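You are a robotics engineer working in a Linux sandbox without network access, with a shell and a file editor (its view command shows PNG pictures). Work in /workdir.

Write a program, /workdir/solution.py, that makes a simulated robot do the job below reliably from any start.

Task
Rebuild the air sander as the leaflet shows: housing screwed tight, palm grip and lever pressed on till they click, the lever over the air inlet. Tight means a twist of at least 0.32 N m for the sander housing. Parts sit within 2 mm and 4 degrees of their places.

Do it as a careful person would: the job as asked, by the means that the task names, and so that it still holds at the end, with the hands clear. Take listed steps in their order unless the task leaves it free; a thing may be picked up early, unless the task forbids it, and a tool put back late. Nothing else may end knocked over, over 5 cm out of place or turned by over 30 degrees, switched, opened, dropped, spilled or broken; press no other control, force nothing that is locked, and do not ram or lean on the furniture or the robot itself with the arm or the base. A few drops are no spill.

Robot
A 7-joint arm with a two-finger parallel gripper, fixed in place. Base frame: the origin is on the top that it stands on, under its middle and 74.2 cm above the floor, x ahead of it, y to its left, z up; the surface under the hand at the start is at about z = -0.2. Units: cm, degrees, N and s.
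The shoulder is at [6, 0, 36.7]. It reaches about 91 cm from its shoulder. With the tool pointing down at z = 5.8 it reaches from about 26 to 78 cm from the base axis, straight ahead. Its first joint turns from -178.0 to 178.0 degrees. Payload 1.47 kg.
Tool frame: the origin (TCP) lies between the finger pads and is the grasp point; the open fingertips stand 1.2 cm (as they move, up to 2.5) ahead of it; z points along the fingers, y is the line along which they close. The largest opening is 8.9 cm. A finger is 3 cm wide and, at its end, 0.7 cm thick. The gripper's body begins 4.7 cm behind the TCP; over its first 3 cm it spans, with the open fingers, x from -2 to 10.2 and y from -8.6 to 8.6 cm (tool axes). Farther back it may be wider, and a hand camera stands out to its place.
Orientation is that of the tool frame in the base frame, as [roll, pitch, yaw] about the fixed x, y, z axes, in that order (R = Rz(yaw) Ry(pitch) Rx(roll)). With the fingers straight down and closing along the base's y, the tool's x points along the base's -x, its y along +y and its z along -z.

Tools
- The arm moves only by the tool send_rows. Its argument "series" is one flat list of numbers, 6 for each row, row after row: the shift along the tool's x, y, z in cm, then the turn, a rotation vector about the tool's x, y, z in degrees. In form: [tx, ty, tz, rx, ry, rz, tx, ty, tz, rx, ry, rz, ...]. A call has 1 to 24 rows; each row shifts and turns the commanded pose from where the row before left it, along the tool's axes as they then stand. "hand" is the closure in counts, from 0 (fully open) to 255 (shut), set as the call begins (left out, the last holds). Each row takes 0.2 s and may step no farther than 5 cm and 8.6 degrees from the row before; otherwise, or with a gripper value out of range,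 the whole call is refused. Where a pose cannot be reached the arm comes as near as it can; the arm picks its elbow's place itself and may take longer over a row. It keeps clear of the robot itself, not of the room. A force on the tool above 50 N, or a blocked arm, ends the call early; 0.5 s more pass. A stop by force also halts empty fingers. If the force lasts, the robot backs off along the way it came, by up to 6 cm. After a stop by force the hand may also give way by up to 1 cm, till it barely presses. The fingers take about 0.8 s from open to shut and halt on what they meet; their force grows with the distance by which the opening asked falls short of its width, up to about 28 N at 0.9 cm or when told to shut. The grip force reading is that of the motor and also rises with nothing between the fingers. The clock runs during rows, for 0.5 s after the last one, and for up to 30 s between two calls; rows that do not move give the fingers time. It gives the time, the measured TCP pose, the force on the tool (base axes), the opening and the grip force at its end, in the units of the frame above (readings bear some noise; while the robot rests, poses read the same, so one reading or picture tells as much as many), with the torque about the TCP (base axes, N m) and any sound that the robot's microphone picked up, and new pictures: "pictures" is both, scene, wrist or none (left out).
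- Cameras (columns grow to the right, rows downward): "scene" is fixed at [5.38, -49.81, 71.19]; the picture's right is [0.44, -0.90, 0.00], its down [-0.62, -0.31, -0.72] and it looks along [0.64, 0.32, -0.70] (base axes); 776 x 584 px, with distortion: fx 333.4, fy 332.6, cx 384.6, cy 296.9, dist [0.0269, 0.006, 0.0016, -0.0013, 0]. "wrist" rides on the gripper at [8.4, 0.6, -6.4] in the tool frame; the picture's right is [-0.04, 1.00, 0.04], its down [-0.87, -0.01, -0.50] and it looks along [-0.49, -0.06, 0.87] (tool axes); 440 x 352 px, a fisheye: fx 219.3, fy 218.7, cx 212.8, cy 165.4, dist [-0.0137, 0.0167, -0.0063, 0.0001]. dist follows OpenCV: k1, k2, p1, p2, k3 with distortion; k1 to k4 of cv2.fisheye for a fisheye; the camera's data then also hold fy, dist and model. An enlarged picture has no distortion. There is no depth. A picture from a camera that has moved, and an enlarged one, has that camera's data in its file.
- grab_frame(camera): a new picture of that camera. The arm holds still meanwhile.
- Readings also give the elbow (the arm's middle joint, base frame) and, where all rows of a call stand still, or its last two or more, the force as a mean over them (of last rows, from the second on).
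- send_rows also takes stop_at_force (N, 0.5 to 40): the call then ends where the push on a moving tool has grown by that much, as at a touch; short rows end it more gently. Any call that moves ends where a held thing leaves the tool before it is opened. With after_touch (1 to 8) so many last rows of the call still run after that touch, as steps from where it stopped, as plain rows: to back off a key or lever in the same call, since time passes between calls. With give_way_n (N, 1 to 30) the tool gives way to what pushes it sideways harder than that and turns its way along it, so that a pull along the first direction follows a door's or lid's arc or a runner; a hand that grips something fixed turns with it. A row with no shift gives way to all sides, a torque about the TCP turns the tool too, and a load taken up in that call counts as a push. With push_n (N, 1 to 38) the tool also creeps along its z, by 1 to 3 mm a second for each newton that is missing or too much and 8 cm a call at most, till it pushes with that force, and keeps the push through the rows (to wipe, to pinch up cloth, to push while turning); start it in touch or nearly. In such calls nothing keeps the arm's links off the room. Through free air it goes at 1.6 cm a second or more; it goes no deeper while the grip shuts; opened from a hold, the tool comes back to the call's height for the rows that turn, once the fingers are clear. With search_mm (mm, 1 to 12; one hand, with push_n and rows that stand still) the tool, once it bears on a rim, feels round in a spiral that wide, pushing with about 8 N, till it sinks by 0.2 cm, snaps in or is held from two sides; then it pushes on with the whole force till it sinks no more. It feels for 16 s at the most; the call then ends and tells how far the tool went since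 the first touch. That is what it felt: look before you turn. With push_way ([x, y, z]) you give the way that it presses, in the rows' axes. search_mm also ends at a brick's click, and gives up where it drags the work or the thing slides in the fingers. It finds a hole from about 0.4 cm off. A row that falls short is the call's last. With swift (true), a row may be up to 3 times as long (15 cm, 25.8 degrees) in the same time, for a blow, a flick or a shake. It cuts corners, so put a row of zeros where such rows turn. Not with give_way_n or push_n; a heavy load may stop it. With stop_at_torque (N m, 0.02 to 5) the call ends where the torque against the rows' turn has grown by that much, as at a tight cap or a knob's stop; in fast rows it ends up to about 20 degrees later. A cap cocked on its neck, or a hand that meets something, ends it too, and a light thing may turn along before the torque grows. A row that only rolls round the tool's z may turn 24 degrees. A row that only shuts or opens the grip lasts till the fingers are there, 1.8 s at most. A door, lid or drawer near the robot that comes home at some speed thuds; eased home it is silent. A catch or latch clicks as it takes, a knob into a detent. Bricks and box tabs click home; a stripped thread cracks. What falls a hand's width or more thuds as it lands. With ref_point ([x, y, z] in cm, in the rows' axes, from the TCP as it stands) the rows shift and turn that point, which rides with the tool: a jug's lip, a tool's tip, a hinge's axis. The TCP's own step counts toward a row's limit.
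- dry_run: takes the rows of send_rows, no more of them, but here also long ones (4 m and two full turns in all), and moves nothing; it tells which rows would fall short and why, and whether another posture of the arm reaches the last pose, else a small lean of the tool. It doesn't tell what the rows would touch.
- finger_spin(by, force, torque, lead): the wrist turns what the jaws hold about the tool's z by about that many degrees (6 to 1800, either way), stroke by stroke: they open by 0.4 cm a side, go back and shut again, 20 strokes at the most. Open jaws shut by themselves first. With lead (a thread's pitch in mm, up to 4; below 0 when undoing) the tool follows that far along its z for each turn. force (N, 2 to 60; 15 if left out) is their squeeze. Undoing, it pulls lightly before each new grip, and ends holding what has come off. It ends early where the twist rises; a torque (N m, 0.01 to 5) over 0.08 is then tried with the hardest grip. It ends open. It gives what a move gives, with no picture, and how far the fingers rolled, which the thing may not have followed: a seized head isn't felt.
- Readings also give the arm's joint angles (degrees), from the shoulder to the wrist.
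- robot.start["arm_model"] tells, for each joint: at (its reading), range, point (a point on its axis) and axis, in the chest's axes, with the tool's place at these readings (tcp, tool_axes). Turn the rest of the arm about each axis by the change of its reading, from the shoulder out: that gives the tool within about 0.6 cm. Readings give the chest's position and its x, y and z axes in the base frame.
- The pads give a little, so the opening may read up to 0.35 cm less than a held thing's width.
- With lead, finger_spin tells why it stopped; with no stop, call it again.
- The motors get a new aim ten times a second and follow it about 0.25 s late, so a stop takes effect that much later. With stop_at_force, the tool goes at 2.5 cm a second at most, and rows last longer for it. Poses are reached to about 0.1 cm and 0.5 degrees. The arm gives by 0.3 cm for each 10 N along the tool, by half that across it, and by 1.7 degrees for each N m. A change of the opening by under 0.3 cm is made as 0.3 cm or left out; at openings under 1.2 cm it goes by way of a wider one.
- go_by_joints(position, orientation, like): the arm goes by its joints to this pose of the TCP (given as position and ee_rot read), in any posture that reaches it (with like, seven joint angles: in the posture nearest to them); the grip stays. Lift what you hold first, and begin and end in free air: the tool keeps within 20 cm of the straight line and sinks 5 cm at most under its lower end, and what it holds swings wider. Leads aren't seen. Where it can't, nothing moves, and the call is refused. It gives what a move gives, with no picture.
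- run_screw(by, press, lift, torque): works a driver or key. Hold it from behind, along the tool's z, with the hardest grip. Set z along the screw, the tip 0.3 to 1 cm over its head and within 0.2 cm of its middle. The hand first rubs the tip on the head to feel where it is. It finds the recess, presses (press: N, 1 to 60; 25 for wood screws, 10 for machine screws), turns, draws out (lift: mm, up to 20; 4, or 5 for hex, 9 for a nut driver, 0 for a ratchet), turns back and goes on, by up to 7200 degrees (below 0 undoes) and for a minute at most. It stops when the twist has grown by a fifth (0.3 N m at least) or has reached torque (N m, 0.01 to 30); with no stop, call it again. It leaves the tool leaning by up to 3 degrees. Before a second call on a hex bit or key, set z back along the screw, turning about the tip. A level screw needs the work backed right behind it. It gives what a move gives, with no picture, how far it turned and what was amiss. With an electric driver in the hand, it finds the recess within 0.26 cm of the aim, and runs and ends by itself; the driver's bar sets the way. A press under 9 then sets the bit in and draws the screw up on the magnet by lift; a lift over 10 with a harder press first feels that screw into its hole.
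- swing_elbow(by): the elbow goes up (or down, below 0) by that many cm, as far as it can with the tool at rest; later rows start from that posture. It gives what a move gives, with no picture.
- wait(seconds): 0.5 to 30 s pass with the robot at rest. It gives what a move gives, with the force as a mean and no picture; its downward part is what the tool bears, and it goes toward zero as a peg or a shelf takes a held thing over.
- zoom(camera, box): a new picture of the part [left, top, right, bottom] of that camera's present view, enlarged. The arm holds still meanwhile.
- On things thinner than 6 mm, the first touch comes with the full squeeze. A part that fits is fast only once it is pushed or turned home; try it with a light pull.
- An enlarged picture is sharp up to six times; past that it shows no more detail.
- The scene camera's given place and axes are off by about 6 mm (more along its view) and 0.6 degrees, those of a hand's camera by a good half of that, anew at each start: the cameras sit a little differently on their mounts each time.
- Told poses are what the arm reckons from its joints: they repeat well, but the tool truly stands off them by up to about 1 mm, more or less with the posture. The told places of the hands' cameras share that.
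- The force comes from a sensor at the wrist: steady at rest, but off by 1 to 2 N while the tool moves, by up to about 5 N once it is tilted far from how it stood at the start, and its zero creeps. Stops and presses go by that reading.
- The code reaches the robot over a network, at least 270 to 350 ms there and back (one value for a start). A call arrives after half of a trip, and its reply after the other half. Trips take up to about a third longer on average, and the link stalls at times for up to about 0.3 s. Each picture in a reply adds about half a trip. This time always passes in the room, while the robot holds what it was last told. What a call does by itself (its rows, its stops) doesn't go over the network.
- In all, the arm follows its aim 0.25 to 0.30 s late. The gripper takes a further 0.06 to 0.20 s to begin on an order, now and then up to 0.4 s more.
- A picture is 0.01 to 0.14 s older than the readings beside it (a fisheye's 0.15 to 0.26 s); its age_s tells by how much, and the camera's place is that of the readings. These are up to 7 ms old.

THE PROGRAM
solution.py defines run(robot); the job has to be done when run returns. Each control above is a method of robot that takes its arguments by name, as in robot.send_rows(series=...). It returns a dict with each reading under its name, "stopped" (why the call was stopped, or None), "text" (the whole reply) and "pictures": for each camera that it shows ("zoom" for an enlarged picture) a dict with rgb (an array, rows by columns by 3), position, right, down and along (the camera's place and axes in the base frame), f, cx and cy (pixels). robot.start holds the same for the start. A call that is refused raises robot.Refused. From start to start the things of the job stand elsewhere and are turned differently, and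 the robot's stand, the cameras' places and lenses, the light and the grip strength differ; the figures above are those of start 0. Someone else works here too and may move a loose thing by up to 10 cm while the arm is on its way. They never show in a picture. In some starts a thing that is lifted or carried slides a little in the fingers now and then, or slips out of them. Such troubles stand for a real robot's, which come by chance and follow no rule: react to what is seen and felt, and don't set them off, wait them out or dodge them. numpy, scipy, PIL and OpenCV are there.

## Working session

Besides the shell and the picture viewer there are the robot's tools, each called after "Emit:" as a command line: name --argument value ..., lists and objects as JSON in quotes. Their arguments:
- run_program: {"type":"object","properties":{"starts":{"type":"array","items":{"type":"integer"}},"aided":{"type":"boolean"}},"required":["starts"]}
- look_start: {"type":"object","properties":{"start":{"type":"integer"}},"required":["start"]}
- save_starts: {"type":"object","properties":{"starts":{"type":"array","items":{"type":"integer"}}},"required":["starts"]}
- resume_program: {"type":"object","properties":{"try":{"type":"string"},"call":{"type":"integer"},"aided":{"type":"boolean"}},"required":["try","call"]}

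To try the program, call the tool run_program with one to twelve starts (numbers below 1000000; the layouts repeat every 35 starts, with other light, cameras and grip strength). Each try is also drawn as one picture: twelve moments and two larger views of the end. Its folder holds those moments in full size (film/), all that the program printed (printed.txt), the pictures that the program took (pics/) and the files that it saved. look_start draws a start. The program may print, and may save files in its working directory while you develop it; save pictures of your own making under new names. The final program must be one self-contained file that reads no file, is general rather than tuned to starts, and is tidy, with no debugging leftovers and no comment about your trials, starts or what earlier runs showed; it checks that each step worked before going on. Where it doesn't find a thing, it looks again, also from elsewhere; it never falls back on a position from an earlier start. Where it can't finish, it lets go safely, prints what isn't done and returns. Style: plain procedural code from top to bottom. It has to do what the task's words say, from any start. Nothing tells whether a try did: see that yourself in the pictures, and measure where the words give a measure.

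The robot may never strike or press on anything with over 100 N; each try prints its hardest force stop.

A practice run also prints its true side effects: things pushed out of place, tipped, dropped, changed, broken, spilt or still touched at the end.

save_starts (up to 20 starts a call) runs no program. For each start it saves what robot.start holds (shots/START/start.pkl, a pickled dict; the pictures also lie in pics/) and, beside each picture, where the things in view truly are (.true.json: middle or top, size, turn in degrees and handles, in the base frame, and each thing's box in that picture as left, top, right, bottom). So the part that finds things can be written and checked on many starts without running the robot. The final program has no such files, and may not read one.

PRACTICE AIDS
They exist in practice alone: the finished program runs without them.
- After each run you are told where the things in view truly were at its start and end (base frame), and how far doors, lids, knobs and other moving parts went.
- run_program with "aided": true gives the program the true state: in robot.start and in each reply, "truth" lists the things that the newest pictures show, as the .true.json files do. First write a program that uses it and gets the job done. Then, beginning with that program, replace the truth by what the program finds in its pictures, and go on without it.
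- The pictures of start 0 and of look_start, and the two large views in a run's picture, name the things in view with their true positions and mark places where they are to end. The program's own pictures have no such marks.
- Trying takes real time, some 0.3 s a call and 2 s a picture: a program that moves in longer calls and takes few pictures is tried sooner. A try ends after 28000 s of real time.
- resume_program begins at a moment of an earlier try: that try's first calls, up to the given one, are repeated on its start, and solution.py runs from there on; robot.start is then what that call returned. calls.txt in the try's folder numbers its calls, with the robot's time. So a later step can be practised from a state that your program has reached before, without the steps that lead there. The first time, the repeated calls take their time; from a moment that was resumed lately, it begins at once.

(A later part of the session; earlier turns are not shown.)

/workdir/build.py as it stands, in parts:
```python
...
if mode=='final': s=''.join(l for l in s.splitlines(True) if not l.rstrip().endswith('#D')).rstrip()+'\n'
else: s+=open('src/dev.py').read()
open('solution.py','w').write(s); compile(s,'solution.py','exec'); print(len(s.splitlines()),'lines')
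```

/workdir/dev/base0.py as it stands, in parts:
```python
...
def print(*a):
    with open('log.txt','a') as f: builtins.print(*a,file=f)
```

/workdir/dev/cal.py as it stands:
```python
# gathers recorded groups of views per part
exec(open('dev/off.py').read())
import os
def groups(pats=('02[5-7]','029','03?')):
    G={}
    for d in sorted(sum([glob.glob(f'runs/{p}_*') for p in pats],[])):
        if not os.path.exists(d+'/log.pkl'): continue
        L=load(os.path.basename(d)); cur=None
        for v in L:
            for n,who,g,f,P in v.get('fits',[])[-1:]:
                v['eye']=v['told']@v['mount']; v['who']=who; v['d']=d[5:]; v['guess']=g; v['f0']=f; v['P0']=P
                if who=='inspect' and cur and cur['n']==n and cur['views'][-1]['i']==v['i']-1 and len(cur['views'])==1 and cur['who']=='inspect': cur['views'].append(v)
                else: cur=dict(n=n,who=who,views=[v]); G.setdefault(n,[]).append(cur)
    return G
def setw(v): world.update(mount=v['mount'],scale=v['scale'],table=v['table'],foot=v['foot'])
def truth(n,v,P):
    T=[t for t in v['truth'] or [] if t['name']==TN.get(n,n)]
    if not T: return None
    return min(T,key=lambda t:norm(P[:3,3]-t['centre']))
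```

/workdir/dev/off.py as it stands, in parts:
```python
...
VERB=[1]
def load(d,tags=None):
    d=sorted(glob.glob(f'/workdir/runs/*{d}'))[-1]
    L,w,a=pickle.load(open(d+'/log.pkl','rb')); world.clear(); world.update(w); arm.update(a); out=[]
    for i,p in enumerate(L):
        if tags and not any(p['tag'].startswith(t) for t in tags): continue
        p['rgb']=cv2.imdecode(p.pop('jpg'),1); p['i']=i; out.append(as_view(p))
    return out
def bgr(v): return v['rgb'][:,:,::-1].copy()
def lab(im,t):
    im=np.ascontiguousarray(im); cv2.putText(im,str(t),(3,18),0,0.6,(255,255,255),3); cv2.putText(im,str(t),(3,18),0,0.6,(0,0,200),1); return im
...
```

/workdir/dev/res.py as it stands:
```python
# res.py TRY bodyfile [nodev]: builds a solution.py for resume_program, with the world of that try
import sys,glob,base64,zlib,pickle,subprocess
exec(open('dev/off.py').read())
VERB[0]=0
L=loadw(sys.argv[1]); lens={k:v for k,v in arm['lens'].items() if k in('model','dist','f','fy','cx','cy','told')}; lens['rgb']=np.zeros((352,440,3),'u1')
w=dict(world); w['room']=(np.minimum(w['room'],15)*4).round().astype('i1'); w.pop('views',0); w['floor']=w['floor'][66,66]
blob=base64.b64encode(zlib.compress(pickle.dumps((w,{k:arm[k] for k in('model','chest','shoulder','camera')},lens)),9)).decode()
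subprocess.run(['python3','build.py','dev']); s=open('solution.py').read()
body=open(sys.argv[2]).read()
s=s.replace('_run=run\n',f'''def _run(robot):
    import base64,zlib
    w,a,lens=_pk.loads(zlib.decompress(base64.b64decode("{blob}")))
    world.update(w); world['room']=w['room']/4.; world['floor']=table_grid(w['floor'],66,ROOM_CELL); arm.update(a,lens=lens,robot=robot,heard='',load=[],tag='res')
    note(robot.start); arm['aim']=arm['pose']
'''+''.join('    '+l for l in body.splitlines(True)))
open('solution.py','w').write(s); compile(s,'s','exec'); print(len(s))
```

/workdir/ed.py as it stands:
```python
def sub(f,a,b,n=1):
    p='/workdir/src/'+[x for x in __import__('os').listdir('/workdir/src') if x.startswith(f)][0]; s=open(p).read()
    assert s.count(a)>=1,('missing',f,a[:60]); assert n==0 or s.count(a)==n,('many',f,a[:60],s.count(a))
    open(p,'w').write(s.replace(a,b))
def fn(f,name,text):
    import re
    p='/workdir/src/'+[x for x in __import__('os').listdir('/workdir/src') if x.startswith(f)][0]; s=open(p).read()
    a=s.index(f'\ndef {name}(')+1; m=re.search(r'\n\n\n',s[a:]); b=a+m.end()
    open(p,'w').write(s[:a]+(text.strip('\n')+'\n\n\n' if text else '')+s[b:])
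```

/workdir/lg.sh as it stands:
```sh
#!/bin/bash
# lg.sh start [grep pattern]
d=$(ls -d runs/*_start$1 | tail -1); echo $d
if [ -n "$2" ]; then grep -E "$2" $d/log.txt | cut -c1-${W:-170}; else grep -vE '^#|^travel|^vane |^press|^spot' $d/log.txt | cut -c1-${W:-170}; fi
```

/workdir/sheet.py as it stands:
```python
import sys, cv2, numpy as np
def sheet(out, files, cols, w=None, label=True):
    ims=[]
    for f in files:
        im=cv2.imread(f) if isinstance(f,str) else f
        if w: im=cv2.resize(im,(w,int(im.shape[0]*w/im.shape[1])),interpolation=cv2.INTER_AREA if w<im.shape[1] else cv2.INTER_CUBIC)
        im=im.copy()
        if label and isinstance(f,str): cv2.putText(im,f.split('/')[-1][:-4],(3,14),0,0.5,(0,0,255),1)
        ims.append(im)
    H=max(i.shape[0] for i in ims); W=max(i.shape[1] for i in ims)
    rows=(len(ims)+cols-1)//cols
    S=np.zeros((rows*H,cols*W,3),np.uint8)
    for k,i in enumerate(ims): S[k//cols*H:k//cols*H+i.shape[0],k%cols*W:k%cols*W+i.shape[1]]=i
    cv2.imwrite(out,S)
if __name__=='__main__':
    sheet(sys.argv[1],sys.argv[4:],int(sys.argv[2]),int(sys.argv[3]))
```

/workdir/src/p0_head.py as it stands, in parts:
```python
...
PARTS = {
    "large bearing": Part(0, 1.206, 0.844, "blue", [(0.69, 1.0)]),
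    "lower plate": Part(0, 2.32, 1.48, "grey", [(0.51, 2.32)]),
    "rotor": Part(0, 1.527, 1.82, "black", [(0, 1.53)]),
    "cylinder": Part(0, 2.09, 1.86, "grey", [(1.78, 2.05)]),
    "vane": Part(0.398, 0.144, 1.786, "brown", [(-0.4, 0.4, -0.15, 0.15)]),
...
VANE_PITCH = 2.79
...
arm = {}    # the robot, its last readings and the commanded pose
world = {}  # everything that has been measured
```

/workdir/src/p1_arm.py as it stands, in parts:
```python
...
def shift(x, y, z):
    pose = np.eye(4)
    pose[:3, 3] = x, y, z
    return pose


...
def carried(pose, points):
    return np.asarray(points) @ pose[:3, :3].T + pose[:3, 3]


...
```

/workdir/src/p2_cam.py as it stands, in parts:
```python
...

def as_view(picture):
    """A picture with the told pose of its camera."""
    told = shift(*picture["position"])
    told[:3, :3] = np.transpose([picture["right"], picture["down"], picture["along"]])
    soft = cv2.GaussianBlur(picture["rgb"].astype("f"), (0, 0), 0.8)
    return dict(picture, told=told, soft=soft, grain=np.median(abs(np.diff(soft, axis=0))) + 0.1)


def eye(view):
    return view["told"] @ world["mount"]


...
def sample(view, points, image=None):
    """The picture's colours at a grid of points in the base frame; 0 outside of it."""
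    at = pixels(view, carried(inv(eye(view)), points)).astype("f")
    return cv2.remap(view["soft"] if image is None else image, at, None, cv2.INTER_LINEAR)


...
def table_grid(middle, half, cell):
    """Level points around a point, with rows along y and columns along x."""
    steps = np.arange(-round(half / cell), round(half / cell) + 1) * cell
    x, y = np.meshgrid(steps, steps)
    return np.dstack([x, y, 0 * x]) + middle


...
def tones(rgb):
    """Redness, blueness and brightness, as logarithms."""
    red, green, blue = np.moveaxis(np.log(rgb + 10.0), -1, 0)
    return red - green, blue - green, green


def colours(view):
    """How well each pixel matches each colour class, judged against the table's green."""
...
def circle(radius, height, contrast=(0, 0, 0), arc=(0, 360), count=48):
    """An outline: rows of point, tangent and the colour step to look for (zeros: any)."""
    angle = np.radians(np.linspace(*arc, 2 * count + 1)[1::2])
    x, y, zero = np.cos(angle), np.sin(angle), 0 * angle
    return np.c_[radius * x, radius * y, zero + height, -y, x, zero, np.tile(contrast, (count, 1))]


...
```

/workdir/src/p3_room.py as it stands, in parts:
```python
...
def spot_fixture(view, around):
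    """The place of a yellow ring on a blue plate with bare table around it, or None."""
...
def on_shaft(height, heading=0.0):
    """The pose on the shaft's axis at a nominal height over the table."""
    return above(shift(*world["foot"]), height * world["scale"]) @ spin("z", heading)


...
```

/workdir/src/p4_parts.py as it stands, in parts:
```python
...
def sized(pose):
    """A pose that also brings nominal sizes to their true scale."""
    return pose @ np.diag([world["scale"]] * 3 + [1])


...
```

Emit:
run_program --starts '[3,6,7,13,15,22,10,12]' --aided true

```text
start 3: the program ran to its end; ended at 881 s after 531 calls; force stops 0; side effects: none; picture: runs/033_start3/film.png
truly, at the start (base frame, cm): large bearing middle [69.4, -5.5, -0.2], turned 29.0 degrees; lower end plate middle [50.9, -0.2, 0.1], turned -72.0 degrees; slotted rotor middle [32.4, 0.6, 0.3], turned 115.0 degrees; motor cylinder middle [37.6, 8.1, 0.3], turned -8.0 degrees; rotor vane middle [33.9, 19.7, 0.7], turned -99.0 degrees; rotor vane middle [36.8, 19.3, 0.7], turned -99.0 degrees; rotor vane middle [39.7, 18.8, 0.7], turned -99.0 degrees; rotor vane middle [42.7, 18.4, 0.7], turned 79.0 degrees; rotor vane middle [45.6, 17.9, 0.7], turned -99.0 degrees; upper end plate middle [69.5, 8.0, 0.0], turned 136.0 degrees; small bearing middle [50.7, 30.2, -0.2], turned 128.0 degrees; sander housing middle [62.0, 23.6, 1.5], turned -144.0 degrees; palm grip middle [31.7, 27.4, 0.0], turned 156.0 degrees; throttle lever middle [78.3, 22.5, -0.1], turned 5.0 degrees; vane holder middle [39.7, 18.8, -0.1], turned -9.0 degrees
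truly, at the end (base frame, cm):

start 6: the program ran to its end; ended at 868 s after 545 calls; force stops 0; side effects: none; picture: runs/033_start6/film.png
truly, at the start (base frame, cm): large bearing middle [53.9, 27.7, -0.3], turned 96.0 degrees; lower end plate middle [38.0, 53.5, 0.1], turned 121.0 degrees; slotted rotor middle [24.6, 15.9, 0.3], turned -170.0 degrees; motor cylinder middle [33.4, 40.6, 0.3], turned 145.0 degrees; rotor vane middle [23.7, 22.5, 0.6], turned -19.0 degrees; rotor vane middle [24.8, 25.3, 0.6], turned -21.0 degrees; rotor vane middle [25.8, 28.0, 0.6], turned 152.0 degrees; rotor vane middle [26.9, 30.7, 0.6], turned -21.0 degrees; rotor vane middle [28.0, 33.5, 0.6], turned 152.0 degrees; upper end plate middle [38.4, 13.8, -0.1], turned 144.0 degrees; small bearing middle [39.4, 25.8, -0.3], turned -121.0 degrees; sander housing middle [54.2, 48.5, 1.4], turned 51.0 degrees; palm grip middle [78.3, 33.2, -0.1], turned 171.0 degrees; throttle lever middle [62.2, 41.3, -0.2], turned 17.0 degrees; vane holder middle [25.8, 28.0, -0.2], turned 69.0 degrees; leaflet middle [25.1, 69.1, 12.9], turned 36.0 degrees
truly, at the end (base frame, cm):

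start 7: the program ran to its end; ended at 52 s after 34 calls; force stops 0; side effects: none; picture: runs/033_start7/film.png
truly, at the start (base frame, cm): large bearing middle [40.9, 25.2, 0.4], turned -79.0 degrees; lower end plate middle [54.2, 42.5, 0.8], turned -130.0 degrees; slotted rotor middle [28.0, 47.9, 0.9], turned 140.0 degrees; motor cylinder middle [27.5, 21.2, 1.0], turned -98.0 degrees; rotor vane middle [18.6, 22.7, 1.3], turned 158.0 degrees; upper end plate middle [36.3, 49.8, 0.6], turned -158.0 degrees; small bearing middle [63.5, 46.8, 0.4], turned -78.0 degrees; sander housing middle [43.2, 62.7, 2.1], turned 163.0 degrees; palm grip middle [17.1, 48.4, 0.6], turned -122.0 degrees; throttle lever middle [54.9, 55.0, 0.5], turned 34.0 degrees; vane holder middle [20.9, 27.9, 0.5], turned 66.0 degrees
truly, at the end (base frame, cm): large bearing middle [40.9, 25.2, 0.4], turned -79.0 degrees; lower end plate middle [54.2, 42.5, 0.8], turned -130.0 degrees; slotted rotor middle [28.0, 47.9, 0.9], turned 140.0 degrees; motor cylinder middle [27.5, 21.2, 1.0], turned -98.0 degrees; rotor vane middle [18.6, 22.7, 1.3], turned 158.0 degrees; upper end plate middle [36.3, 49.8, 0.6], turned -158.0 degrees; small bearing middle [63.5, 46.8, 0.4], turned -78.0 degrees; sander housing middle [43.2, 62.7, 2.1], turned 163.0 degrees; palm grip middle [17.1, 48.4, 0.6], turned -122.0 degrees; throttle lever middle [54.9, 55.0, 0.5], turned 34.0 degrees; vane holder middle [20.9, 27.9, 0.5], turned 66.0 degrees

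start 13: the program ran to its end; ended at 944 s after 614 calls; force stops 0; side effects: none; picture: runs/033_start13/film.png
truly, at the start (base frame, cm): large bearing middle [30.2, 37.6, 0.0], turned -53.0 degrees; lower end plate middle [42.3, 28.2, 0.3], turned -138.0 degrees; slotted rotor middle [56.4, 64.0, 0.5], turned 146.0 degrees; motor cylinder middle [47.8, 44.2, 0.5], turned 64.0 degrees; rotor vane middle [10.4, 39.7, 0.8], turned -16.0 degrees; rotor vane middle [11.1, 42.3, 0.8], turned 170.0 degrees; rotor vane middle [11.9, 45.0, 0.8], turned 161.0 degrees; rotor vane middle [12.7, 47.7, 0.8], turned -16.0 degrees; rotor vane middle [13.5, 50.4, 0.8], turned 159.0 degrees; upper end plate middle [53.5, 52.0, 0.2], turned 116.0 degrees; small bearing middle [22.9, 49.4, 0.0], turned 57.0 degrees; sander housing middle [31.0, 65.2, 1.6], turned -161.0 degrees; palm grip middle [41.9, 17.2, 0.2], turned 59.0 degrees; throttle lever middle [36.4, 37.9, 0.1], turned -107.0 degrees
truly, at the end (base frame, cm): large bearing middle [41.3, 63.5, 0.0], turned -25.0 degrees; lower end plate middle [38.9, 36.1, 0.3], turned -128.0 degrees; slotted rotor middle [56.2, 63.8, 0.5], turned 146.0 degrees; motor cylinder middle [54.5, 46.0, 1.7], turned -26.0 degrees; rotor vane middle [10.6, 38.2, 0.7], turned 165.0 degrees; rotor vane middle [23.9, 47.3, -0.3], turned 70.0 degrees; rotor vane middle [52.5, 62.3, -0.3], turned 119.0 degrees; upper end plate middle [42.4, 60.0, 0.2], turned -133.0 degrees; small bearing middle [11.3, 54.2, 0.0], turned -9.0 degrees; sander housing middle [31.0, 65.2, 1.6], turned -161.0 degrees; palm grip middle [38.0, 53.8, 1.2], turned 133.0 degrees; throttle lever middle [36.2, 38.0, 0.1], turned -109.0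 degrees; vane holder middle [11.9, 45.0, 0.1], turned 74.0 degrees; tool oil bottle middle [-28.8, 39.2, 10.4], turned 72.0 degrees; leaflet middle [7.3, 69.2, 13.8], turned 52.0 degrees

start 15: the program ran to its end; ended at 821 s after 531 calls; force stops 0; side effects: none; picture: runs/033_start15/film.png
truly, at the start (base frame, cm): large bearing middle [38.5, 24.7, 0.4], turned -99.0 degrees; lower end plate middle [49.0, 15.1, 0.7], turned -54.0 degrees; slotted rotor middle [75.1, 21.8, 0.9], turned 137.0 degrees; motor cylinder middle [48.8, 45.8, 0.9], turned -28.0 degrees; rotor vane middle [29.7, 9.2, 1.2], turned -15.0 degrees; rotor vane middle [30.1, 12.0, 1.2], turned -9.0 degrees; rotor vane middle [30.6, 14.8, 1.2], turned 175.0 degrees; rotor vane middle [31.0, 17.5, 1.2], turned 177.0 degrees; rotor vane middle [31.5, 20.3, 1.2], turned -14.0 degrees; upper end plate middle [63.1, 32.9, 0.6], turned -102.0 degrees; small bearing middle [42.2, 19.8, 0.4], turned 138.0 degrees; sander housing middle [40.8, 52.8, 2.0], turned 129.0 degrees; palm grip middle [30.2, 40.8, 0.6], turned -179.0 degrees; throttle lever middle [58.6, 58.6, 0.4], turned 53.0 degrees; vane holder middle [30.6, 14.8, 0.5], turned 81.0 degrees
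truly, at the end (base frame, cm):

start 22: the program ran to its end; ended at 1056 s after 655 calls; force stops 1, the hardest at 85 N; side effects: none; picture: runs/033_start22/film.png
truly, at the start (base frame, cm): large bearing middle [29.5, 47.8, 0.3], turned -74.0 degrees; lower end plate middle [56.7, 46.0, 0.6], turned 36.0 degrees; slotted rotor middle [9.0, 24.5, 0.8], turned 116.0 degrees; motor cylinder middle [29.2, 21.9, 0.8], turned 126.0 degrees; rotor vane middle [19.6, 29.4, 1.1], turned -30.0 degrees; rotor vane middle [21.0, 31.9, 1.1], turned -34.0 degrees; rotor vane middle [22.4, 34.4, 1.1], turned 147.0 degrees; rotor vane middle [23.9, 36.9, 1.1], turned -28.0 degrees; rotor vane middle [25.3, 39.4, 1.1], turned -30.0 degrees; upper end plate middle [52.4, 32.8, 0.5], turned -13.0 degrees; small bearing middle [31.9, 26.1, 0.3], turned 166.0 degrees; sander housing middle [43.0, 69.2, 1.9], turned -92.0 degrees; palm grip middle [42.8, 52.6, 0.5], turned -166.0 degrees; throttle lever middle [51.6, 57.2, 0.3], turned 1.0 degrees; vane holder middle [22.5, 34.4, 0.4], turned 60.0 degrees; leaflet middle [10.4, 64.7, 13.9], turned 48.0 degrees
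truly, at the end (base frame, cm): lower end plate middle [35.2, 45.0, 4.8], turned 60.0 degrees; slotted rotor middle [35.2, 45.0, 6.2], turned 94.0 degrees; motor cylinder middle [35.2, 44.9, 6.3], turned 147.0 degrees; rotor vane middle [27.9, 37.3, 0.0], turned 57.0 degrees; rotor vane middle [29.3, 37.1, 0.0], turned 172.0 degrees; rotor vane middle [31.2, 56.9, 0.0], turned 68.0 degrees; rotor vane middle [36.5, 50.5, 0.8], turned 57.0 degrees; rotor vane middle [39.8, 37.6, 0.0], turned 83.0 degrees; upper end plate middle [34.1, 54.1, 0.8], turned -156.0 degrees; small bearing middle [34.8, 46.5, 7.6], turned -167.0 degrees; sander housing middle [43.0, 69.2, 1.9], turned -92.0 degrees; palm grip middle [50.6, 56.6, 0.5], turned 2.0 degrees; throttle lever middle [45.8, 52.8, 0.3], turned -21.0 degrees; vane holder middle [22.5, 34.4, 0.4], turned 60.0 degrees; leaflet middle [10.4, 64.7, 13.9], turned 48.0 degrees

start 10: the program ran to its end; ended at 948 s after 614 calls; force stops 0; side effects: none; picture: runs/033_start10/film.png
truly, at the start (base frame, cm): large bearing middle [39.1, 57.3, 0.3], turned -28.0 degrees; lower end plate middle [44.6, 69.2, 0.6], turned -168.0 degrees; slotted rotor middle [26.5, 18.6, 0.8], turned 126.0 degrees; motor cylinder middle [66.4, 54.9, 0.8], turned -154.0 degrees; rotor vane middle [18.1, 33.7, 1.2], turned -32.0 degrees; rotor vane middle [19.7, 36.3, 1.2], turned 147.0 degrees; rotor vane middle [21.4, 38.8, 1.2], turned -32.0 degrees; rotor vane middle [23.0, 41.4, 1.2], turned -32.0 degrees; rotor vane middle [24.6, 44.0, 1.2], turned 146.0 degrees; upper end plate middle [49.7, 36.7, 0.5], turned -83.0 degrees; small bearing middle [22.8, 24.3, 0.3], turned 150.0 degrees; sander housing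 middle [68.4, 37.4, 2.1], turned -70.0 degrees; palm grip middle [48.5, 51.0, 0.5], turned -174.0 degrees; throttle lever middle [47.6, 57.7, 0.4], turned 14.0 degrees
truly, at the end (base frame, cm):

start 12: the program ran to its end; ended at 764 s after 498 calls; force stops 0; side effects: none; picture: runs/033_start12/film.png
truly, at the start (base frame, cm): large bearing middle [55.5, 48.0, -0.5], turned -79.0 degrees; lower end plate middle [53.8, 20.4, -0.2], turned -96.0 degrees; slotted rotor middle [25.4, 3.7, 0.0], turned -127.0 degrees; motor cylinder middle [43.7, 41.3, 0.0], turned 119.0 degrees; upper end plate middle [58.6, 30.8, -0.3], turned -67.0 degrees; small bearing middle [48.8, 45.1, -0.5], turned 108.0 degrees; sander housing middle [47.8, 11.6, 1.2], turned -80.0 degrees; palm grip middle [79.7, 30.8, -0.3], turned -155.0 degrees; throttle lever middle [65.3, 42.3, -0.4], turned 29.0 degrees; vane holder middle [22.1, 18.8, -0.4], turned 78.0 degrees
truly, at the end (base frame, cm):
```

```bash
cd /workdir && python3 dev/sum.py 033 | sed 's/np.float64//g; s/DROP //g; s/(\([0-9.-]*\))/\1/g' | cut -c1-900; W=150 ./lg.sh 7 . | head -60 | cut -c1-130; grep -B6 -A2 "passed its limit" runs/033_start22/log.txt | cut -c1-170
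```

```text
10 L10  heard: thud#90 vane (0, 1.0, 5.6, 8.7) SLIP#127 vane (90, 0.2, 11.6, 13.5) vane (90, 1.3, 1.7, 17.8) nogrip SLIP#218 nogrip heard: thud#240 large bearing (0, 0.5, 11.0, 13.1) SLIP#274 lower plate (0, 0.8, 6.2, 27.2) rotor (180, 1.0, 15.0, 15.8) cylinder (0, 1.0, 2.4, 12.8) upper plate (162, 1.4, 13.0, 16.0) small bearing (0, 0.5, 7.2, 10.2) palm grip None nogrip REF#504 heard: thud#507 large bearing None heard: thud#535 lower plate None cylinder (0, 1.0, 0.5, 12.3) heard: thud| sto#606 small bearing None
12 L12  vane (90, 0.1, 12.5, 9.7) vane (0, 5.1, 1.0, 1.6) heard: thud#167 vane (90, 0.1, 4.2, 9.6) heard: thud#217 large bearing (0, 0.4, 10.0, 9.8) lower plate (0, 0.7, 14.4, 11.7) rotor None heard: thud#326 cylinder None upper plate None small bearing None palm grip None lever None large bearing None heard: thud#488 lower plate None
13 L13  vane (90, 1.1, 1.3, 26.2) heard: thud#121 vane (90, 0.1, 5.5, 10.3) vane (90, 0.1, 20.9, 22.5) heard: thud#196 vane (90, 0.9, 0.9, 4.9) vane (90, 0.7, 4.9, 5.5) large bearing None heard: thud#297 lower plate None rotor None cylinder None upper plate (180, 0.6, 12.2, 13.7) heard: thud#412 small bearing (180, 0.4, 22.7, 23.9) palm grip (24, 1.6, 4.8, 6.1) s s s s s s s s s s s s REF#547 REF#549 REF#551 s s
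15 L15  vane (90, 0.7, 2.6, 4.3) heard: thud#125 vane (90, 0.1, 10.0, 11.0) vane (90, 1.4, 1.5, 21.0) gone gone heard: thud#219 large bearing (180, 0.4, 9.7, 8.7) lower plate (0, 0.7, 15.9, 14.8) rotor (0, 0.9, 19.3, 19.2) heard: thud#327 cylinder (90, 2.1, 10.9, 12.5) upper plate (0, 4.7, 0.1, 0.0) small bearing (0, 5.7, 0.0, 1.6) heard: thud#437 palm grip (180, 0.6, 3.8, 9.2) lever None lower plate None rotor None
22 L22  mv40 i =-0.01 i =0.01 mv30 i =-0.00 i =0.00 vane (90, 0.1, 11.3, 10.4) heard: thud#341 vane (90, 0.1, 7.3, 9.8) vane (90, 0.1, 11.5, 12.6) heard: thud#416 vane (90, 0.9, 2.4, 5.7) vane (0, 8.2, 1.1, 1.3) upper plate (172, 0.9, 7.0, 9.2) small bearing (0, 7.7, 0.0, 1.6) palm grip (0, 0.6, 11.9, 14.8) heard: thud#600 lever (180, 0.4, 8.5, 13.4) F50#638 palm grip (0, 0.6, 5.2, 19.3)
3 L3  heard: thud#93 vane (90, 0.1, 14.2, 17.3) vane (90, 0.7, 3.5, 4.7) vane (90, 0.1, 12.3, 11.5) vane (90, 1.2, 1.5, 17.5) vane (90, 1.0, 3.2, 4.5) large bearing (180, 1.0, 4.4, 5.3) lower plate (0, 0.7, 21.4, 19.6) SLIP#344 rotor (0, 0.9, 1.3, 29.2) cylinder None upper plate None heard: thud#433 small bearing None palm grip None lever None lower plate None gone
6 L6  i =-0.01 i =0.02 i =0.00 i =0.03 vane (90, 0.7, 5.5, 5.9) heard: thud#302 vane (90, 0.1, 8.8, 10.3) heard: thud#337 vane (90, 0.1, 5.1, 9.2) vane (90, 0.1, 9.7, 12.0) heard: thud#406 vane (90, 0.1, 10.0, 11.4) heard: thud#439 upper plate (180, 0.6, 12.0, 13.9) small bearing (90, 1.7, 3.3, 5.8) palm grip None heard: thud#538 lever None
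7 L7  
runs/033_start7
#1 1.2 send [40.42, 33.62, 42.01] F [0.0, 0.0, -0.7] Tz 0.000 w 8.880  
#2 2.2 send [40.43, 33.63, 41.98] F [0.0, 0.2, -0.7] Tz 0.000 w 8.880  
travel [35.924 34.886 37.248] ends [10.775  5.725] gap 2.000 via 0
#3 6.0 go_b [35.91, 34.87, 37.21] F [0.5, 0.3, -0.7] Tz 0.000 w 8.880 [ 48 -16   2 132   0  46  -1] 
#4 7.2 wait [35.92, 34.88, 37.22] F [0.4, 0.3, -0.7] Tz 0.000 w 8.880  
#5 pic 0 grab_frame finding
fixture [36.747 36.952  0.7  ] 0.215
travel [14.101 45.24  37.248] ends [5.66  5.725] gap 2.000 via 0
#6 10.4 go_b [14.21, 45.22, 37.23] F [0.5, -0.1, -1.1] Tz 0.020 w 8.880 [ 78 -16   2 132   1  46  -1] 
#7 11.7 wait [14.25, 45.2, 37.29] F [0.4, 0.4, -1.1] Tz 0.000 w 8.880  
#8 pic 1 grab_frame finding
fixture [37.23 37.    0.7 ] 0.393
travel [51.354  7.487 37.248] ends [5.773 5.725] gap 2.000 via 0
#9 15.0 go_b [38.69, 32.33, 37.29] F [0.3, 0.1, -0.7] Tz -0.020 w 8.880 [ 43 -16   2 132   1  46  -1] 
#10 17.5 go_b [51.3, 7.62, 37.25] F [0.1, 0.5, -0.4] Tz -0.030 w 8.880 [  9 -16   0 132   0  46   0] 
#11 18.8 wait [51.3, 7.62, 37.25] F [0.0, 0.5, -0.4] Tz -0.030 w 8.880  
#12 pic 2 grab_frame finding
fixture [36.281 37.604  0.7  ] 0.624
travel [32.593 32.832 37.248] ends [5.678 5.725] gap 2.000 via 0
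#13 21.8 go_b [44.1, 22.12, 37.35] F [0.2, 0.4, -0.6] Tz -0.020 w 8.880 [ 29 -20   1 135   0  47  -1] 
#14 23.2 go_b [32.62, 32.74, 37.22] F [0.4, 0.4, -0.7] Tz 0.000 w 8.880 [ 49 -24   1 139   1  47  -1] 
#15 24.6 wait [32.62, 32.74, 37.22] F [0.3, 0.1, -0.6] Tz 0.000 w 8.880  
#16 pic 3 grab_frame finding
fixture [36.881 37.004  0.7  ] 0.243
travel [14.101 45.24  37.248] ends [5.709 5.725] gap 2.000 via 0
#17 26.8 go_b [14.05, 45.19, 37.28] F [0.7, 0.2, -0.9] Tz 0.020 w 8.880 [ 78 -16   2 132   1  46  -1] 
#18 28.1 wait [14.14, 45.16, 37.28] F [0.6, 0.0, -1.0] Tz 0.020 w 8.880  
#19 pic 4 grab_frame finding
fixture [37.23 37.    0.7 ] 0.404
travel [33.432 32.314 37.248] ends [5.765 5.725] gap 2.000 via 0
#20 30.6 go_b [33.49, 32.16, 37.24] F [0.3, 0.2, -0.7] Tz 0.000 w 8.880 [ 48 -24   1 138   1  47  -1] 
#21 32.0 wait [33.48, 32.2, 37.23] F [0.1, 0.2, -0.7] Tz 0.000 w 8.880  
#22 pic 5 grab_frame finding
fixture [36.83 37.    0.7 ] 0.358
travel [ 45.562 -23.42   37.248] ends [5.675 5.725] gap 2.000 via 0
#23 34.5 go_b [49.64, 7.09, 37.32] F [-0.1, 0.3, -0.2] Tz -0.020 w 8.880 [  9 -20   0 135   0  47  -1] 
#24 37.1 go_b [45.59, -23.28, 37.25] F [-0.5, 0.1, -0.1] Tz 0.000 w 8.880 [-29 -16  -1 132   0  46   0] 
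#25 38.4 wait [45.59, -23.3, 37.26] F [-0.5, 0.1, 0.0] Tz 0.000 w 8.880  
#26 pic 6 grab_frame finding
fixture [ 29.221 -27.374   0.7  ] 0.016
travel [22.184 43.016 37.248] ends [5.733 5.725] gap 2.000 via 0
#27 41.7 go_b [51.9, 2.19, 37.21] F [-0.1, 0.4, -0.1] Tz -0.030 w 8.880 [  3 -16   0 132   0  46   0] 
#28 43.6 go_b [43.07, 27.02, 37.19] F [0.4, 0.1, -0.7] Tz -0.010 w 8.880 [ 37 -16   0 132   0  46   0] 
#29 45.4 go_b [22.11, 42.97, 37.25] F [0.3, 0.2, -0.9] Tz 0.000 w 8.880 [ 67 -16   2 132   1  46  -1] 
#30 46.8 wait [22.21, 42.9, 37.26] F [0.2, 0.1, -0.8] Tz 0.000 w 8.880  
#31 pic 7 grab_frame finding
fixture [37.18  37.108  0.7  ] 0.338
travel [46.055 22.547 37.248] ends [5.761 5.725] gap 2.000 via 0
#32 50.1 go_b [46.03, 22.63, 37.24] F [0.4, 0.3, -0.7] Tz 0.010 w 8.880 [ 29 -16   0 132   0  46   0] 
#33 51.4 wait [46.05, 22.62, 37.25] F [0.4, 0.2, -0.6] Tz 0.010 w 8.880  
#34 pic 8 grab_frame finding
fixture [36.643 37.224  0.7  ] 0.359
cpu 2.532
#634 1024.7 send [43.49, 57.38, 6.72] F [0.1, 0.9, -0.9] Tz 0.000 w 5.550  
travel [50.21  41.935 16.663] ends [  3.29 -99.  ] gap -99.200 via 0
travel [50.21  41.935 13.868] ends [3.29  5.151] gap 2.000 via 14
#635 1026.3 go_b [41.19, 53.82, 13.9] F [0.0, 0.9, -0.9] Tz -0.010 w 5.550 [ 55  46   2  81  -2  53 -14] 
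#636 1028.3 go_b [48.99, 56.27, 7.92] F [0.3, 0.9, -1.1] Tz -0.040 w 5.550 [ 52  54   1  92   0   6 -10] 
#637 1030.2 go_b [52.61, 52.08, 8.57] F [0.3, 1.0, -0.9] Tz -0.070 w 5.550 [ 47  61   1 103  -1 -41  -5] 
#638 1032.0 go_b [46.96, 52.42, 4.99] F [12.7, 0.7, 10.1] Tz 0.790 w 5.550 [ 70  74 -22 103   4 -58  21] stops so far: 1, the hardest at 85 N | stopped: the force on the 
#639 1033.8 send [47.21, 52.66, 5.42] F [0.6, 0.8, -0.6] Tz -0.040 w 6.750 {'hand': 61} stops so far: 1, the hardest at 85 N
#640 1035.5 send [47.2, 52.66, 5.42] F [0.6, 0.9, -0.5] Tz -0.040 w 8.850 {'hand': 0} stops so far: 1, the hardest at 85 N
```

```bash
cd /workdir && python3 - <<'E'
exec(open('dev/off.py').read())
ims=[]
L=load('033_start7'); ims+=[lab(bgr(L[i]),i) for i in (0,3)]
for s in (12,3):
    L=load(f'033_start{s}'); V=[v for v in L if v['tag'].startswith('drop') and v.get('model')=='fisheye']
    ims+=[lab(bgr(v),f"{s} {v['tag']} {len(v['truth'] or [])}") for v in V[:5]]
sheet('v/a.png',ims,4,400)
E
```

```text
(no output)
```

View /workdir/v/a.png

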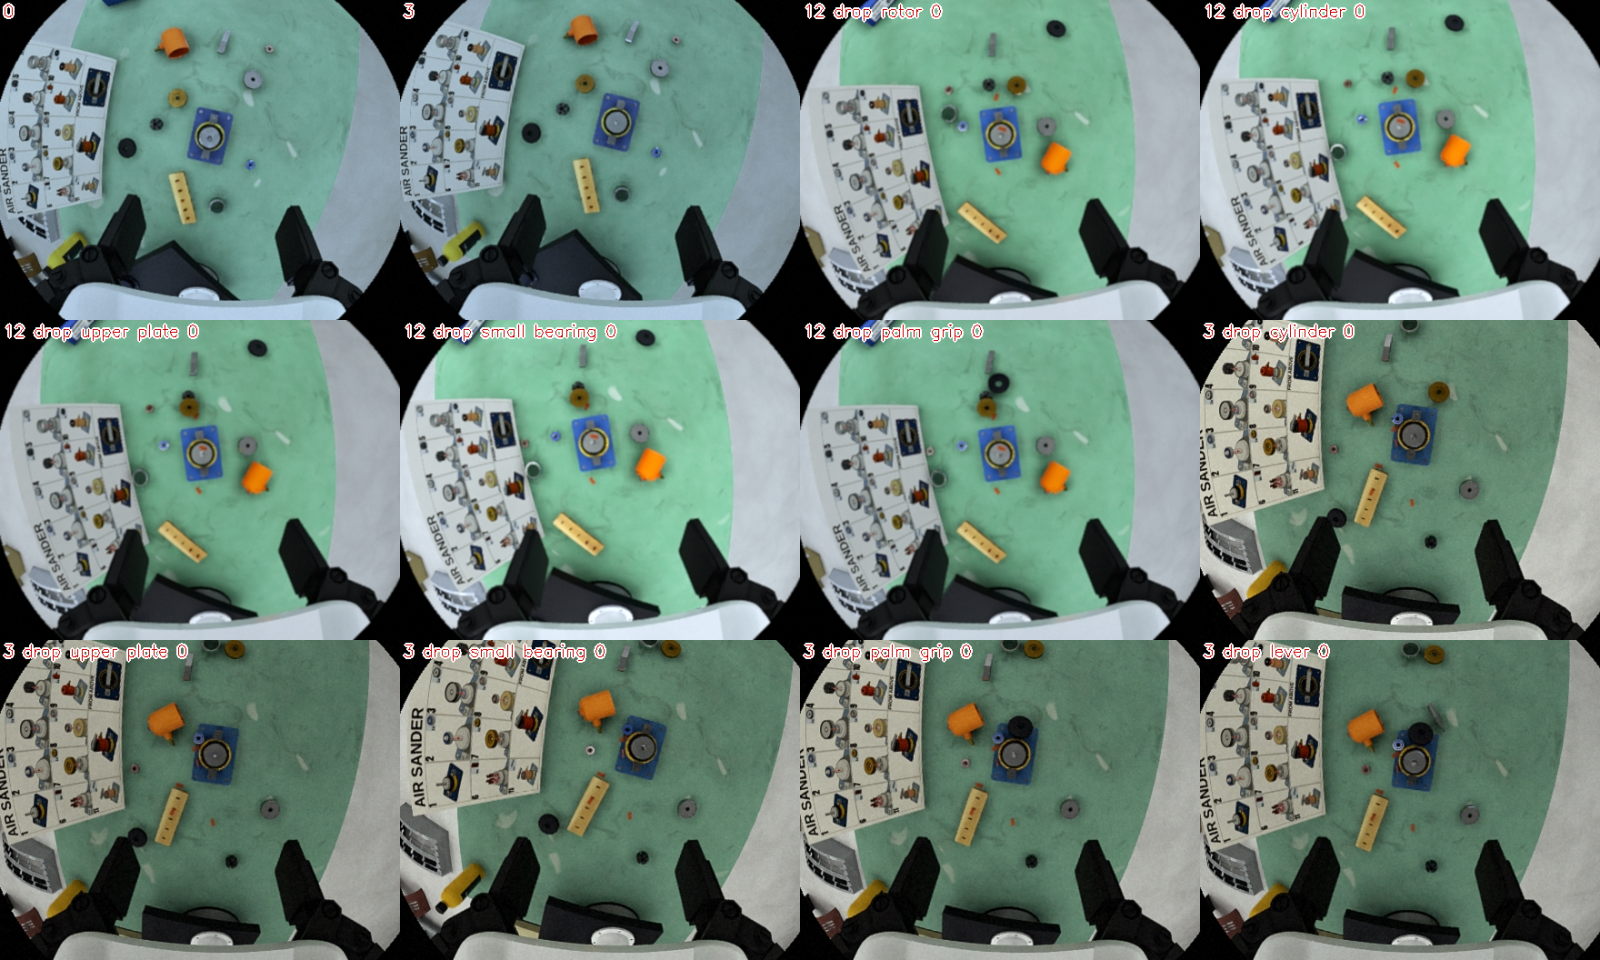

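```bash
cd /workdir && cat > dev/t34.py <<'E'
exec(open('dev/off.py').read())
import os
for d in sorted(glob.glob('runs/027_*')+glob.glob('runs/03[23]_*')):
    L=load(os.path.basename(d),['finding']); W=[v for v in L if v.get('model')=='fisheye']
    R=[]
    for v in W:
        r,b,l=tones(v['soft']); m=np.zeros(r.shape,bool); m[335:348,110:170]=m[335:348,270:320]=True
        colours(v)
        bright=(l>np.percentile(l,60))&(abs((r-np.median(r[m]))+(b-np.median(b[m])))<.12)
        R.append([np.median(r[m]),np.median(b[m]),np.median(l[m]),np.median(r[bright]),np.median(b[bright]),*world['green']])
    R=np.array(R); M=np.median(R,0)
    print(d[5:].ljust(13),'body',M[:3].round(2),'sd',R[:,:2].std(0).round(2),'whites',M[3:5].round(2),'green',M[5:].round(2),'green-body',(M[5:7]-M[:2]).round(2))
E
python3 dev/t34.py
```

```text
027_start210  body [ 0.02 -0.04  5.05] sd [0.01 0.01] whites [ 0.05 -0.03] green [-0.29 -0.2   4.89] green-body [-0.31 -0.17]
027_start211  body [-0.04 -0.03  5.29] sd [0.   0.01] whites [-0.02 -0.04] green [-0.25 -0.28  4.81] green-body [-0.21 -0.26]
027_start213  body [-0.02 -0.1   5.37] sd [0. 0.] whites [-0.02 -0.11] green [-0.25 -0.3   5.22] green-body [-0.23 -0.2 ]
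027_start214  body [-0.   -0.1   5.37] sd [0. 0.] whites [ 0.  -0.1] green [-0.33 -0.35  5.27] green-body [-0.33 -0.25]
027_start215  body [ 0.03 -0.11  4.86] sd [0.02 0.01] whites [ 0.08 -0.1 ] green [-0.28 -0.3   5.01] green-body [-0.3  -0.18]
027_start216  body [-0.07  0.07  5.22] sd [0.01 0.01] whites [-0.06  0.05] green [-0.37 -0.13  4.92] green-body [-0.3  -0.21]
027_start217  body [ 0.07 -0.18  3.99] sd [0.11 0.06] whites [ 0.06 -0.17] green [-0.3  -0.31  4.91] green-body [-0.36 -0.13]
027_start218  body [-0.04 -0.04  5.22] sd [0. 0.] whites [-0.04 -0.05] green [-0.34 -0.16  4.74] green-body [-0.3  -0.12]
027_start219  body [-0.12  0.01  5.04] sd [0.01 0.  ] whites [-0.11  0.01] green [-0.48 -0.14  4.85] green-body [-0.36 -0.14]
027_start220  body [ 0.02 -0.06  4.46] sd [0.01 0.01] whites [ 0.04 -0.07] green [-0.2  -0.24  4.7 ] green-body [-0.22 -0.18]
032_start221  body [-0.05 -0.08  5.36] sd [0. 0.] whites [-0.05 -0.1 ] green [-0.3  -0.24  4.76] green-body [-0.24 -0.16]
032_start222  body [-0.05 -0.09  4.87] sd [0.1  0.08] whites [ 0.01 -0.03] green [-0.26 -0.26  4.82] green-body [-0.21 -0.17]
032_start223  body [-0.01  0.01  5.2 ] sd [0. 0.] whites [-0.   -0.01] green [-0.29 -0.22  4.78] green-body [-0.28 -0.23]
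032_start224  body [-0.1  -0.04  4.69] sd [0.1  0.06] whites [-0.02 -0.05] green [-0.27 -0.19  4.7 ] green-body [-0.17 -0.15]
032_start225  body [0.02 0.09 5.2 ] sd [0. 0.] whites [0.02 0.08] green [-0.32 -0.06  5.01] green-body [-0.34 -0.15]
032_start226  body [0.05 0.03 5.15] sd [0. 0.] whites [0.06 0.01] green [-0.2  -0.15  4.59] green-body [-0.25 -0.18]
032_start227  body [0.04 0.03 5.18] sd [0. 0.] whites [0.05 0.03] green [-0.25 -0.07  4.71] green-body [-0.29 -0.1 ]
032_start228  body [ 0.02 -0.03  5.37] sd [0. 0.] whites [ 0.05 -0.04] green [-0.34 -0.28  5.1 ] green-body [-0.36 -0.25]
032_start229  body [0.05 0.01 5.06] sd [0.02 0.01] whites [0.09 0.02] green [-0.23 -0.09  5.09] green-body [-0.28 -0.1 ]
032_start230  body [ 0.01 -0.04  4.25] sd [0.16 0.16] whites [ 0.05 -0.  ] green [-0.3  -0.39  4.88] green-body [-0.31 -0.35]
032_start231  body [ 0.01 -0.11  4.75] sd [0.08 0.05] whites [ 0.06 -0.08] green [-0.23 -0.23  4.78] green-body [-0.23 -0.13]
032_start232  body [ 0.05 -0.1   4.8 ] sd [0.09 0.06] whites [ 0.04 -0.05] green [-0.18 -0.22  4.83] green-body [-0.23 -0.12]
033_start10   body [-0.1  -0.04  4.87] sd [0.01 0.01] whites [-0.05 -0.01] green [-0.31 -0.16  4.7 ] green-body [-0.21 -0.13]
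033_start12   body [-0.06  0.05  5.41] sd [0. 0.] whites [-0.05  0.03] green [-0.38 -0.18  5.24] green-body [-0.33 -0.23]
033_start13   body [-0.05 -0.02  5.44] sd [0. 0.] whites [-0.03 -0.03] green [-0.38 -0.28  5.2 ] green-body [-0.33 -0.27]
033_start15   body [ 0.02 -0.01  5.07] sd [0.01 0.  ] whites [ 0.05 -0.01] green [-0.25 -0.12  4.85] green-body [-0.26 -0.12]
033_start22   body [0.11 0.03 5.05] sd [0. 0.] whites [0.12 0.01] green [-0.2  -0.16  4.64] green-body [-0.3  -0.19]
033_start3    body [-0.02 -0.04  5.21] sd [0. 0.] whites [-0.01 -0.04] green [-0.29 -0.18  4.85] green-body [-0.27 -0.14]
033_start6    body [ 0.   -0.04  5.04] sd [0.05 0.03] whites [ 0.03 -0.07] green [-0.33 -0.17  5.12] green-body [-0.33 -0.12]
033_start7    body [-0.12  0.1   5.32] sd [0. 0.] whites [-0.12  0.07] green [-0.35 -0.08  5.08] green-body [-0.22 -0.18]
```

```bash
cd /workdir && cat > dev/t34.py <<'E'
exec(open('dev/off.py').read())
import os
o=[]
for d in sorted(glob.glob('runs/027_*')+glob.glob('runs/03[23]_*')):
    L=load(os.path.basename(d),['finding']); W=[v for v in L if v.get('model')=='fisheye']
    R=[]
    for v in W:
        s=v['rgb']; dull=s.min(2); w=np.median(s[dull>np.percentile(dull,92)],0)
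        R.append(tones(w)[:2])
    R=np.array(R); M=np.median(R,0)
    o.append(f"{d[-3:]} {M.round(2)} {abs(R-M).max(0).round(2)}")
print(' | '.join(o))
E
python3 dev/t34.py
```

```text
210 [ 0.05 -0.01] [0.01 0.01] | 211 [-0.04 -0.03] [0.01 0.01] | 213 [-0.02 -0.1 ] [0.   0.01] | 214 [ 0.   -0.11] [0.02 0.02] | 215 [ 0.08 -0.09] [0.01 0.01] | 216 [-0.05  0.06] [0.01 0.01] | 217 [ 0.06 -0.16] [0.01 0.01] | 218 [-0.04 -0.04] [0.01 0.01] | 219 [-0.1  0. ] [0.01 0.02] | 220 [ 0.04 -0.06] [0.01 0.02] | 221 [-0.04 -0.1 ] [0.01 0.01] | 222 [0.01 0.02] [0.01 0.  ] | 223 [-0.01  0.  ] [0.01 0.01] | 224 [0.03 0.  ] [0.02 0.03] | 225 [0.02 0.08] [0.01 0.01] | 226 [0.05 0.02] [0.01 0.01] | 227 [0.04 0.03] [0.01 0.01] | 228 [ 0.04 -0.04] [0.02 0.  ] | 229 [0.09 0.03] [0.01 0.01] | 230 [0.06 0.  ] [0.01 0.02] | 231 [ 0.06 -0.07] [0.03 0.04] | 232 [ 0.06 -0.05] [0.01 0.03] | t10 [-0.05 -0.01] [0.01 0.02] | t12 [-0.05  0.04] [0.01 0.03] | t13 [-0.03 -0.03] [0.01 0.02] | t15 [ 0.05 -0.01] [0.01 0.01] | t22 [0.12 0.01] [0.01 0.02] | rt3 [-0.01 -0.04] [0.   0.01] | rt6 [ 0.03 -0.05] [0.02 0.02] | rt7 [-0.11  0.08] [0.   0.03]
```

```bash
cd /workdir && python3 - <<'E'
from ed import *
fn('p2','as_view','''
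def as_view(picture):
    """A picture with the told pose of its camera. The whitest things in wide pictures give the colour cast."""
    told, rgb = shift(*picture["position"]), picture["rgb"].astype("f")
    told[:3, :3] = np.transpose([picture["right"], picture["down"], picture["along"]])
    if picture.get("model") == "fisheye":
        arm["white"] = np.median(rgb[rgb.min(2) >= np.percentile(rgb.min(2), 92)], 0) + 1
    soft = cv2.GaussianBlur(rgb * arm["white"][1] / arm["white"], (0, 0), 0.8)
    return dict(picture, told=told, soft=soft, grain=np.median(abs(np.diff(soft, axis=0))) + 0.1)
''')
s=open('dev/off.py').read()
s=s.replace("        if tags and not any","        if i==0 and tags: as_view(dict(p,rgb=cv2.imdecode(p['jpg'],1)))\n        if tags and not any")
s=s.replace("world.update(w); arm.update(a);","world.update(w); arm.update(a); arm.setdefault('white',np.ones(3,'f'));")
open('dev/off.py','w').write(s)
s=open('src/dev.py').read().replace("'shoulder','camera')","'shoulder','camera','white')"); open('src/dev.py','w').write(s)
s=open('dev/res.py').read().replace("'shoulder','camera')","'shoulder','camera','white')"); open('dev/res.py','w').write(s)
E
cat > dev/t35.py <<'E'
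exec(open('dev/cal.py').read())
G=groups(('027','032','033')); VERB[0]=0
S={}
def add(k,v,pts):
    c=sample(v,pts[None])[0]; colours(v); r,b,l=tones(c); S.setdefault(k,[]).append([np.median(r),np.median(b),np.median(l)-world['green'][2]])
for n in G:
    for g in G[n]:
        v=g['views'][0]
        if v['f0']<.7 or g['who'] not in('inspect',): continue
        setw(v); P=sized(v['P0']); L,r,h,c,face=PARTS[n]
        if n=='housing': pts=circle(1.5,6.5)[:,:3]
        elif L: pts=np.c_[np.linspace(-L*.8,L*.8,30),np.full(30,r*.6),np.full(30,h)]
        else: pts=circle(np.mean(face[0])+.3*(n=='rotor'),h)[:,:3]
        add(n,v,carried(P,pts)); S.setdefault('table',[]).append([*world['green'][:2],0])
        if n=='holder':
            for t in v['truth'] or []:
                k=round(carried(inv(P),t['centre'])[0]/VANE_PITCH)
                if t['name']=='rotor vane' and t['tilt']<5 and abs(carried(inv(P),t['centre'])[1])<.5 and abs(k)<3: add('vane',v,carried(P,table_grid([k*VANE_PITCH,0,2.08],.05,.05).reshape(-1,3)))
for d in sorted(glob.glob('runs/027_*')+glob.glob('runs/03[23]_*')):
    L=load(os.path.basename(d),['finding'])
    if len(L)<17 or not 'plate' in world['blocks']: continue
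    v=[v for v in L if v.get('model')!='fisheye'][6]; P=sized(on_shaft(0,world['blocks']['plate'][0][2]))
    add('plate',v,carried(P,[(x,y,.6) for x in(-3,0,3) for y in (-4.1,4.1)])); add('pad',v,carried(P,circle(3.35,.7)[:,:3])); add('flange',v,carried(P,circle(1.5,4)[:,:3]))
for k,R in S.items():
    q=np.percentile(R,[2,50,98],axis=0).T.round(2); print(k.ljust(14),len(R),'red',q[0],'blue',q[1],'light',q[2])
E
python3 dev/t35.py
```

```text
bash:  6893 Killed                     python3 dev/t35.py
```

```bash
cd /workdir && free -g | head -2; python3 - <<'E'
s=open('dev/t35.py').read()
s=s.replace("G=groups(('027','032','033')); VERB[0]=0","VERB[0]=0")
s=s.replace("for n in G:\n    for g in G[n]:","for n,g in allgroups(('027','032','033')):\n    if 1:")
open('dev/t35.py','w').write(s)
s=open('dev/cal.py').read()
s=s.replace("glob.glob(f'runs/{p}_*') for p in pats","glob.glob(f'runs/{p}_*' if '_' not in p else f'runs/{p}') for p in pats")
s+='''
def allgroups(pats):
    for d in sorted(sum([glob.glob(f'runs/{p}_*' if '_' not in p else f'runs/{p}') for p in pats],[])):
        for n,gs in groups((os.path.basename(d),)).items():
            for g in gs: yield n,g
'''
open('dev/cal.py','w').write(s)
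E
python3 dev/t35.py
```

```text
               total        used        free      shared  buff/cache   available
Mem:               3           0           3           0           0           3
large bearing  32 red [-1.17 -0.84 -0.39] blue [0.61 0.78 1.  ] light [-0.56 -0.4  -0.27]
table          446 red [-0.55 -0.34 -0.15] blue [-0.42 -0.2  -0.06] light [0. 0. 0.]
lower plate    34 red [-0.11  0.01  0.12] blue [-0.14  0.03  0.11] light [-0.4  -0.17  0.16]
rotor          38 red [-0.17 -0.03  0.07] blue [-0.07  0.04  0.11] light [-1.22 -0.91 -0.62]
cylinder       30 red [-0.12  0.    0.1 ] blue [-0.11  0.03  0.11] light [-0.28 -0.03  0.35]
holder         169 red [0.04 0.16 0.29] blue [-0.62 -0.43 -0.23] light [-0.12  0.26  0.47]
vane           490 red [0.53 0.75 0.94] blue [-1.36 -0.55 -0.22] light [-0.79 -0.56 -0.33]
upper plate    25 red [0.14 0.3  0.39] blue [-1.9  -1.09 -0.76] light [-0.81 -0.5  -0.15]
small bearing  28 red [1.25 1.54 1.8 ] blue [-1.08 -0.38  0.33] light [-1.43 -1.16 -0.96]
housing        14 red [0.52 0.61 0.85] blue [-1.86 -0.96 -0.62] light [-0.36 -0.21  0.09]
palm grip      27 red [-0.13 -0.    0.06] blue [-0.    0.08  0.17] light [-1.37 -1.17 -1.01]
lever          49 red [-0.17 -0.03  0.09] blue [-0.07  0.05  0.13] light [-0.43 -0.23  0.13]
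plate          27 red [-0.93 -0.48 -0.29] blue [0.18 0.41 0.61] light [-0.76 -0.5  -0.31]
pad            27 red [-0.03  0.16  0.3 ] blue [-1.05 -0.75 -0.56] light [-0.42 -0.05  0.21]
flange         27 red [-0.12 -0.    0.11] blue [-0.11  0.03  0.11] light [-0.44 -0.16  0.11]
```

```bash
cd /workdir && cat > dev/t36.py <<'E'
exec(open('dev/cal.py').read()); VERB[0]=0
R=[]
for d in sorted(glob.glob('runs/027_*')+glob.glob('runs/03[23]_*')):
    L=load(os.path.basename(d),['finding']); F=[]
    log=lambda *a:F.append(a[2])
    w=dict(world); foot=world['foot'] if world['foot'] is not None else np.array([36.8,37,0])
    world.update(mount=np.eye(4),table=0.)
    for v in [v for v in L if v.get('model')=='fisheye'][:2]: spot_fixture(v,foot)
    world.update(w)
    if len(L)<17 or not 'plate' in world['blocks']: print(d,F); continue
    v=[v for v in L if v.get('model')!='fisheye'][6]; P=sized(on_shaft(0)); colours(v)
    r,b,l=tones(sample(v,carried(P,circle(1.5,4)[None,:,:3]))[0])
    R.append([int(d.split('start')[1]),*tones(arm['white'])[:2],np.median(r),np.median(b),*world['green'][:2],min(F)])
R=np.array(R); print(R[np.argsort(R[:,3]-R[:,4])][[0,1,2,3,-4,-3,-2,-1]].round(2)); print(R[:,1:].std(0),(R[:,3:5]+R[:,1:3]).std(0),(R[:,5:7]+R[:,1:3]).std(0), np.sort(R[:,7])[:6], np.sort(R[:,5]+R[:,6])[-4:])
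E
python3 dev/t36.py
```

```text
runs/027_start215 [np.float32(0.86122024), np.float32(0.8620363)]
runs/027_start218 [np.float32(0.9046756), np.float32(0.91823566)]
runs/033_start7 [np.float32(0.8753143), np.float32(0.8907146)]
[[231.     0.07  -0.08  -0.07   0.06  -0.38  -0.11   0.91]
 [229.     0.1    0.02  -0.06   0.05  -0.38  -0.07   0.92]
 [230.     0.07  -0.02  -0.16  -0.06  -0.54  -0.43   0.87]
 [  6.     0.04  -0.07  -0.01   0.08  -0.34  -0.06   0.88]
 [ 15.     0.04  -0.02   0.01  -0.03  -0.29  -0.16   0.85]
 [225.     0.03   0.07  -0.02  -0.08  -0.37  -0.2    0.84]
 [227.     0.04   0.04  -0.08  -0.14  -0.37  -0.21   0.85]
 [ 12.    -0.05   0.03   0.11  -0.02  -0.19  -0.19   0.89]]
[0.051 0.055 0.06  0.064 0.084 0.08  0.027] [0.054 0.054] [0.073 0.079] [0.835 0.843 0.851 0.851 0.853 0.856] [-0.383 -0.352 -0.292 -0.272]
```

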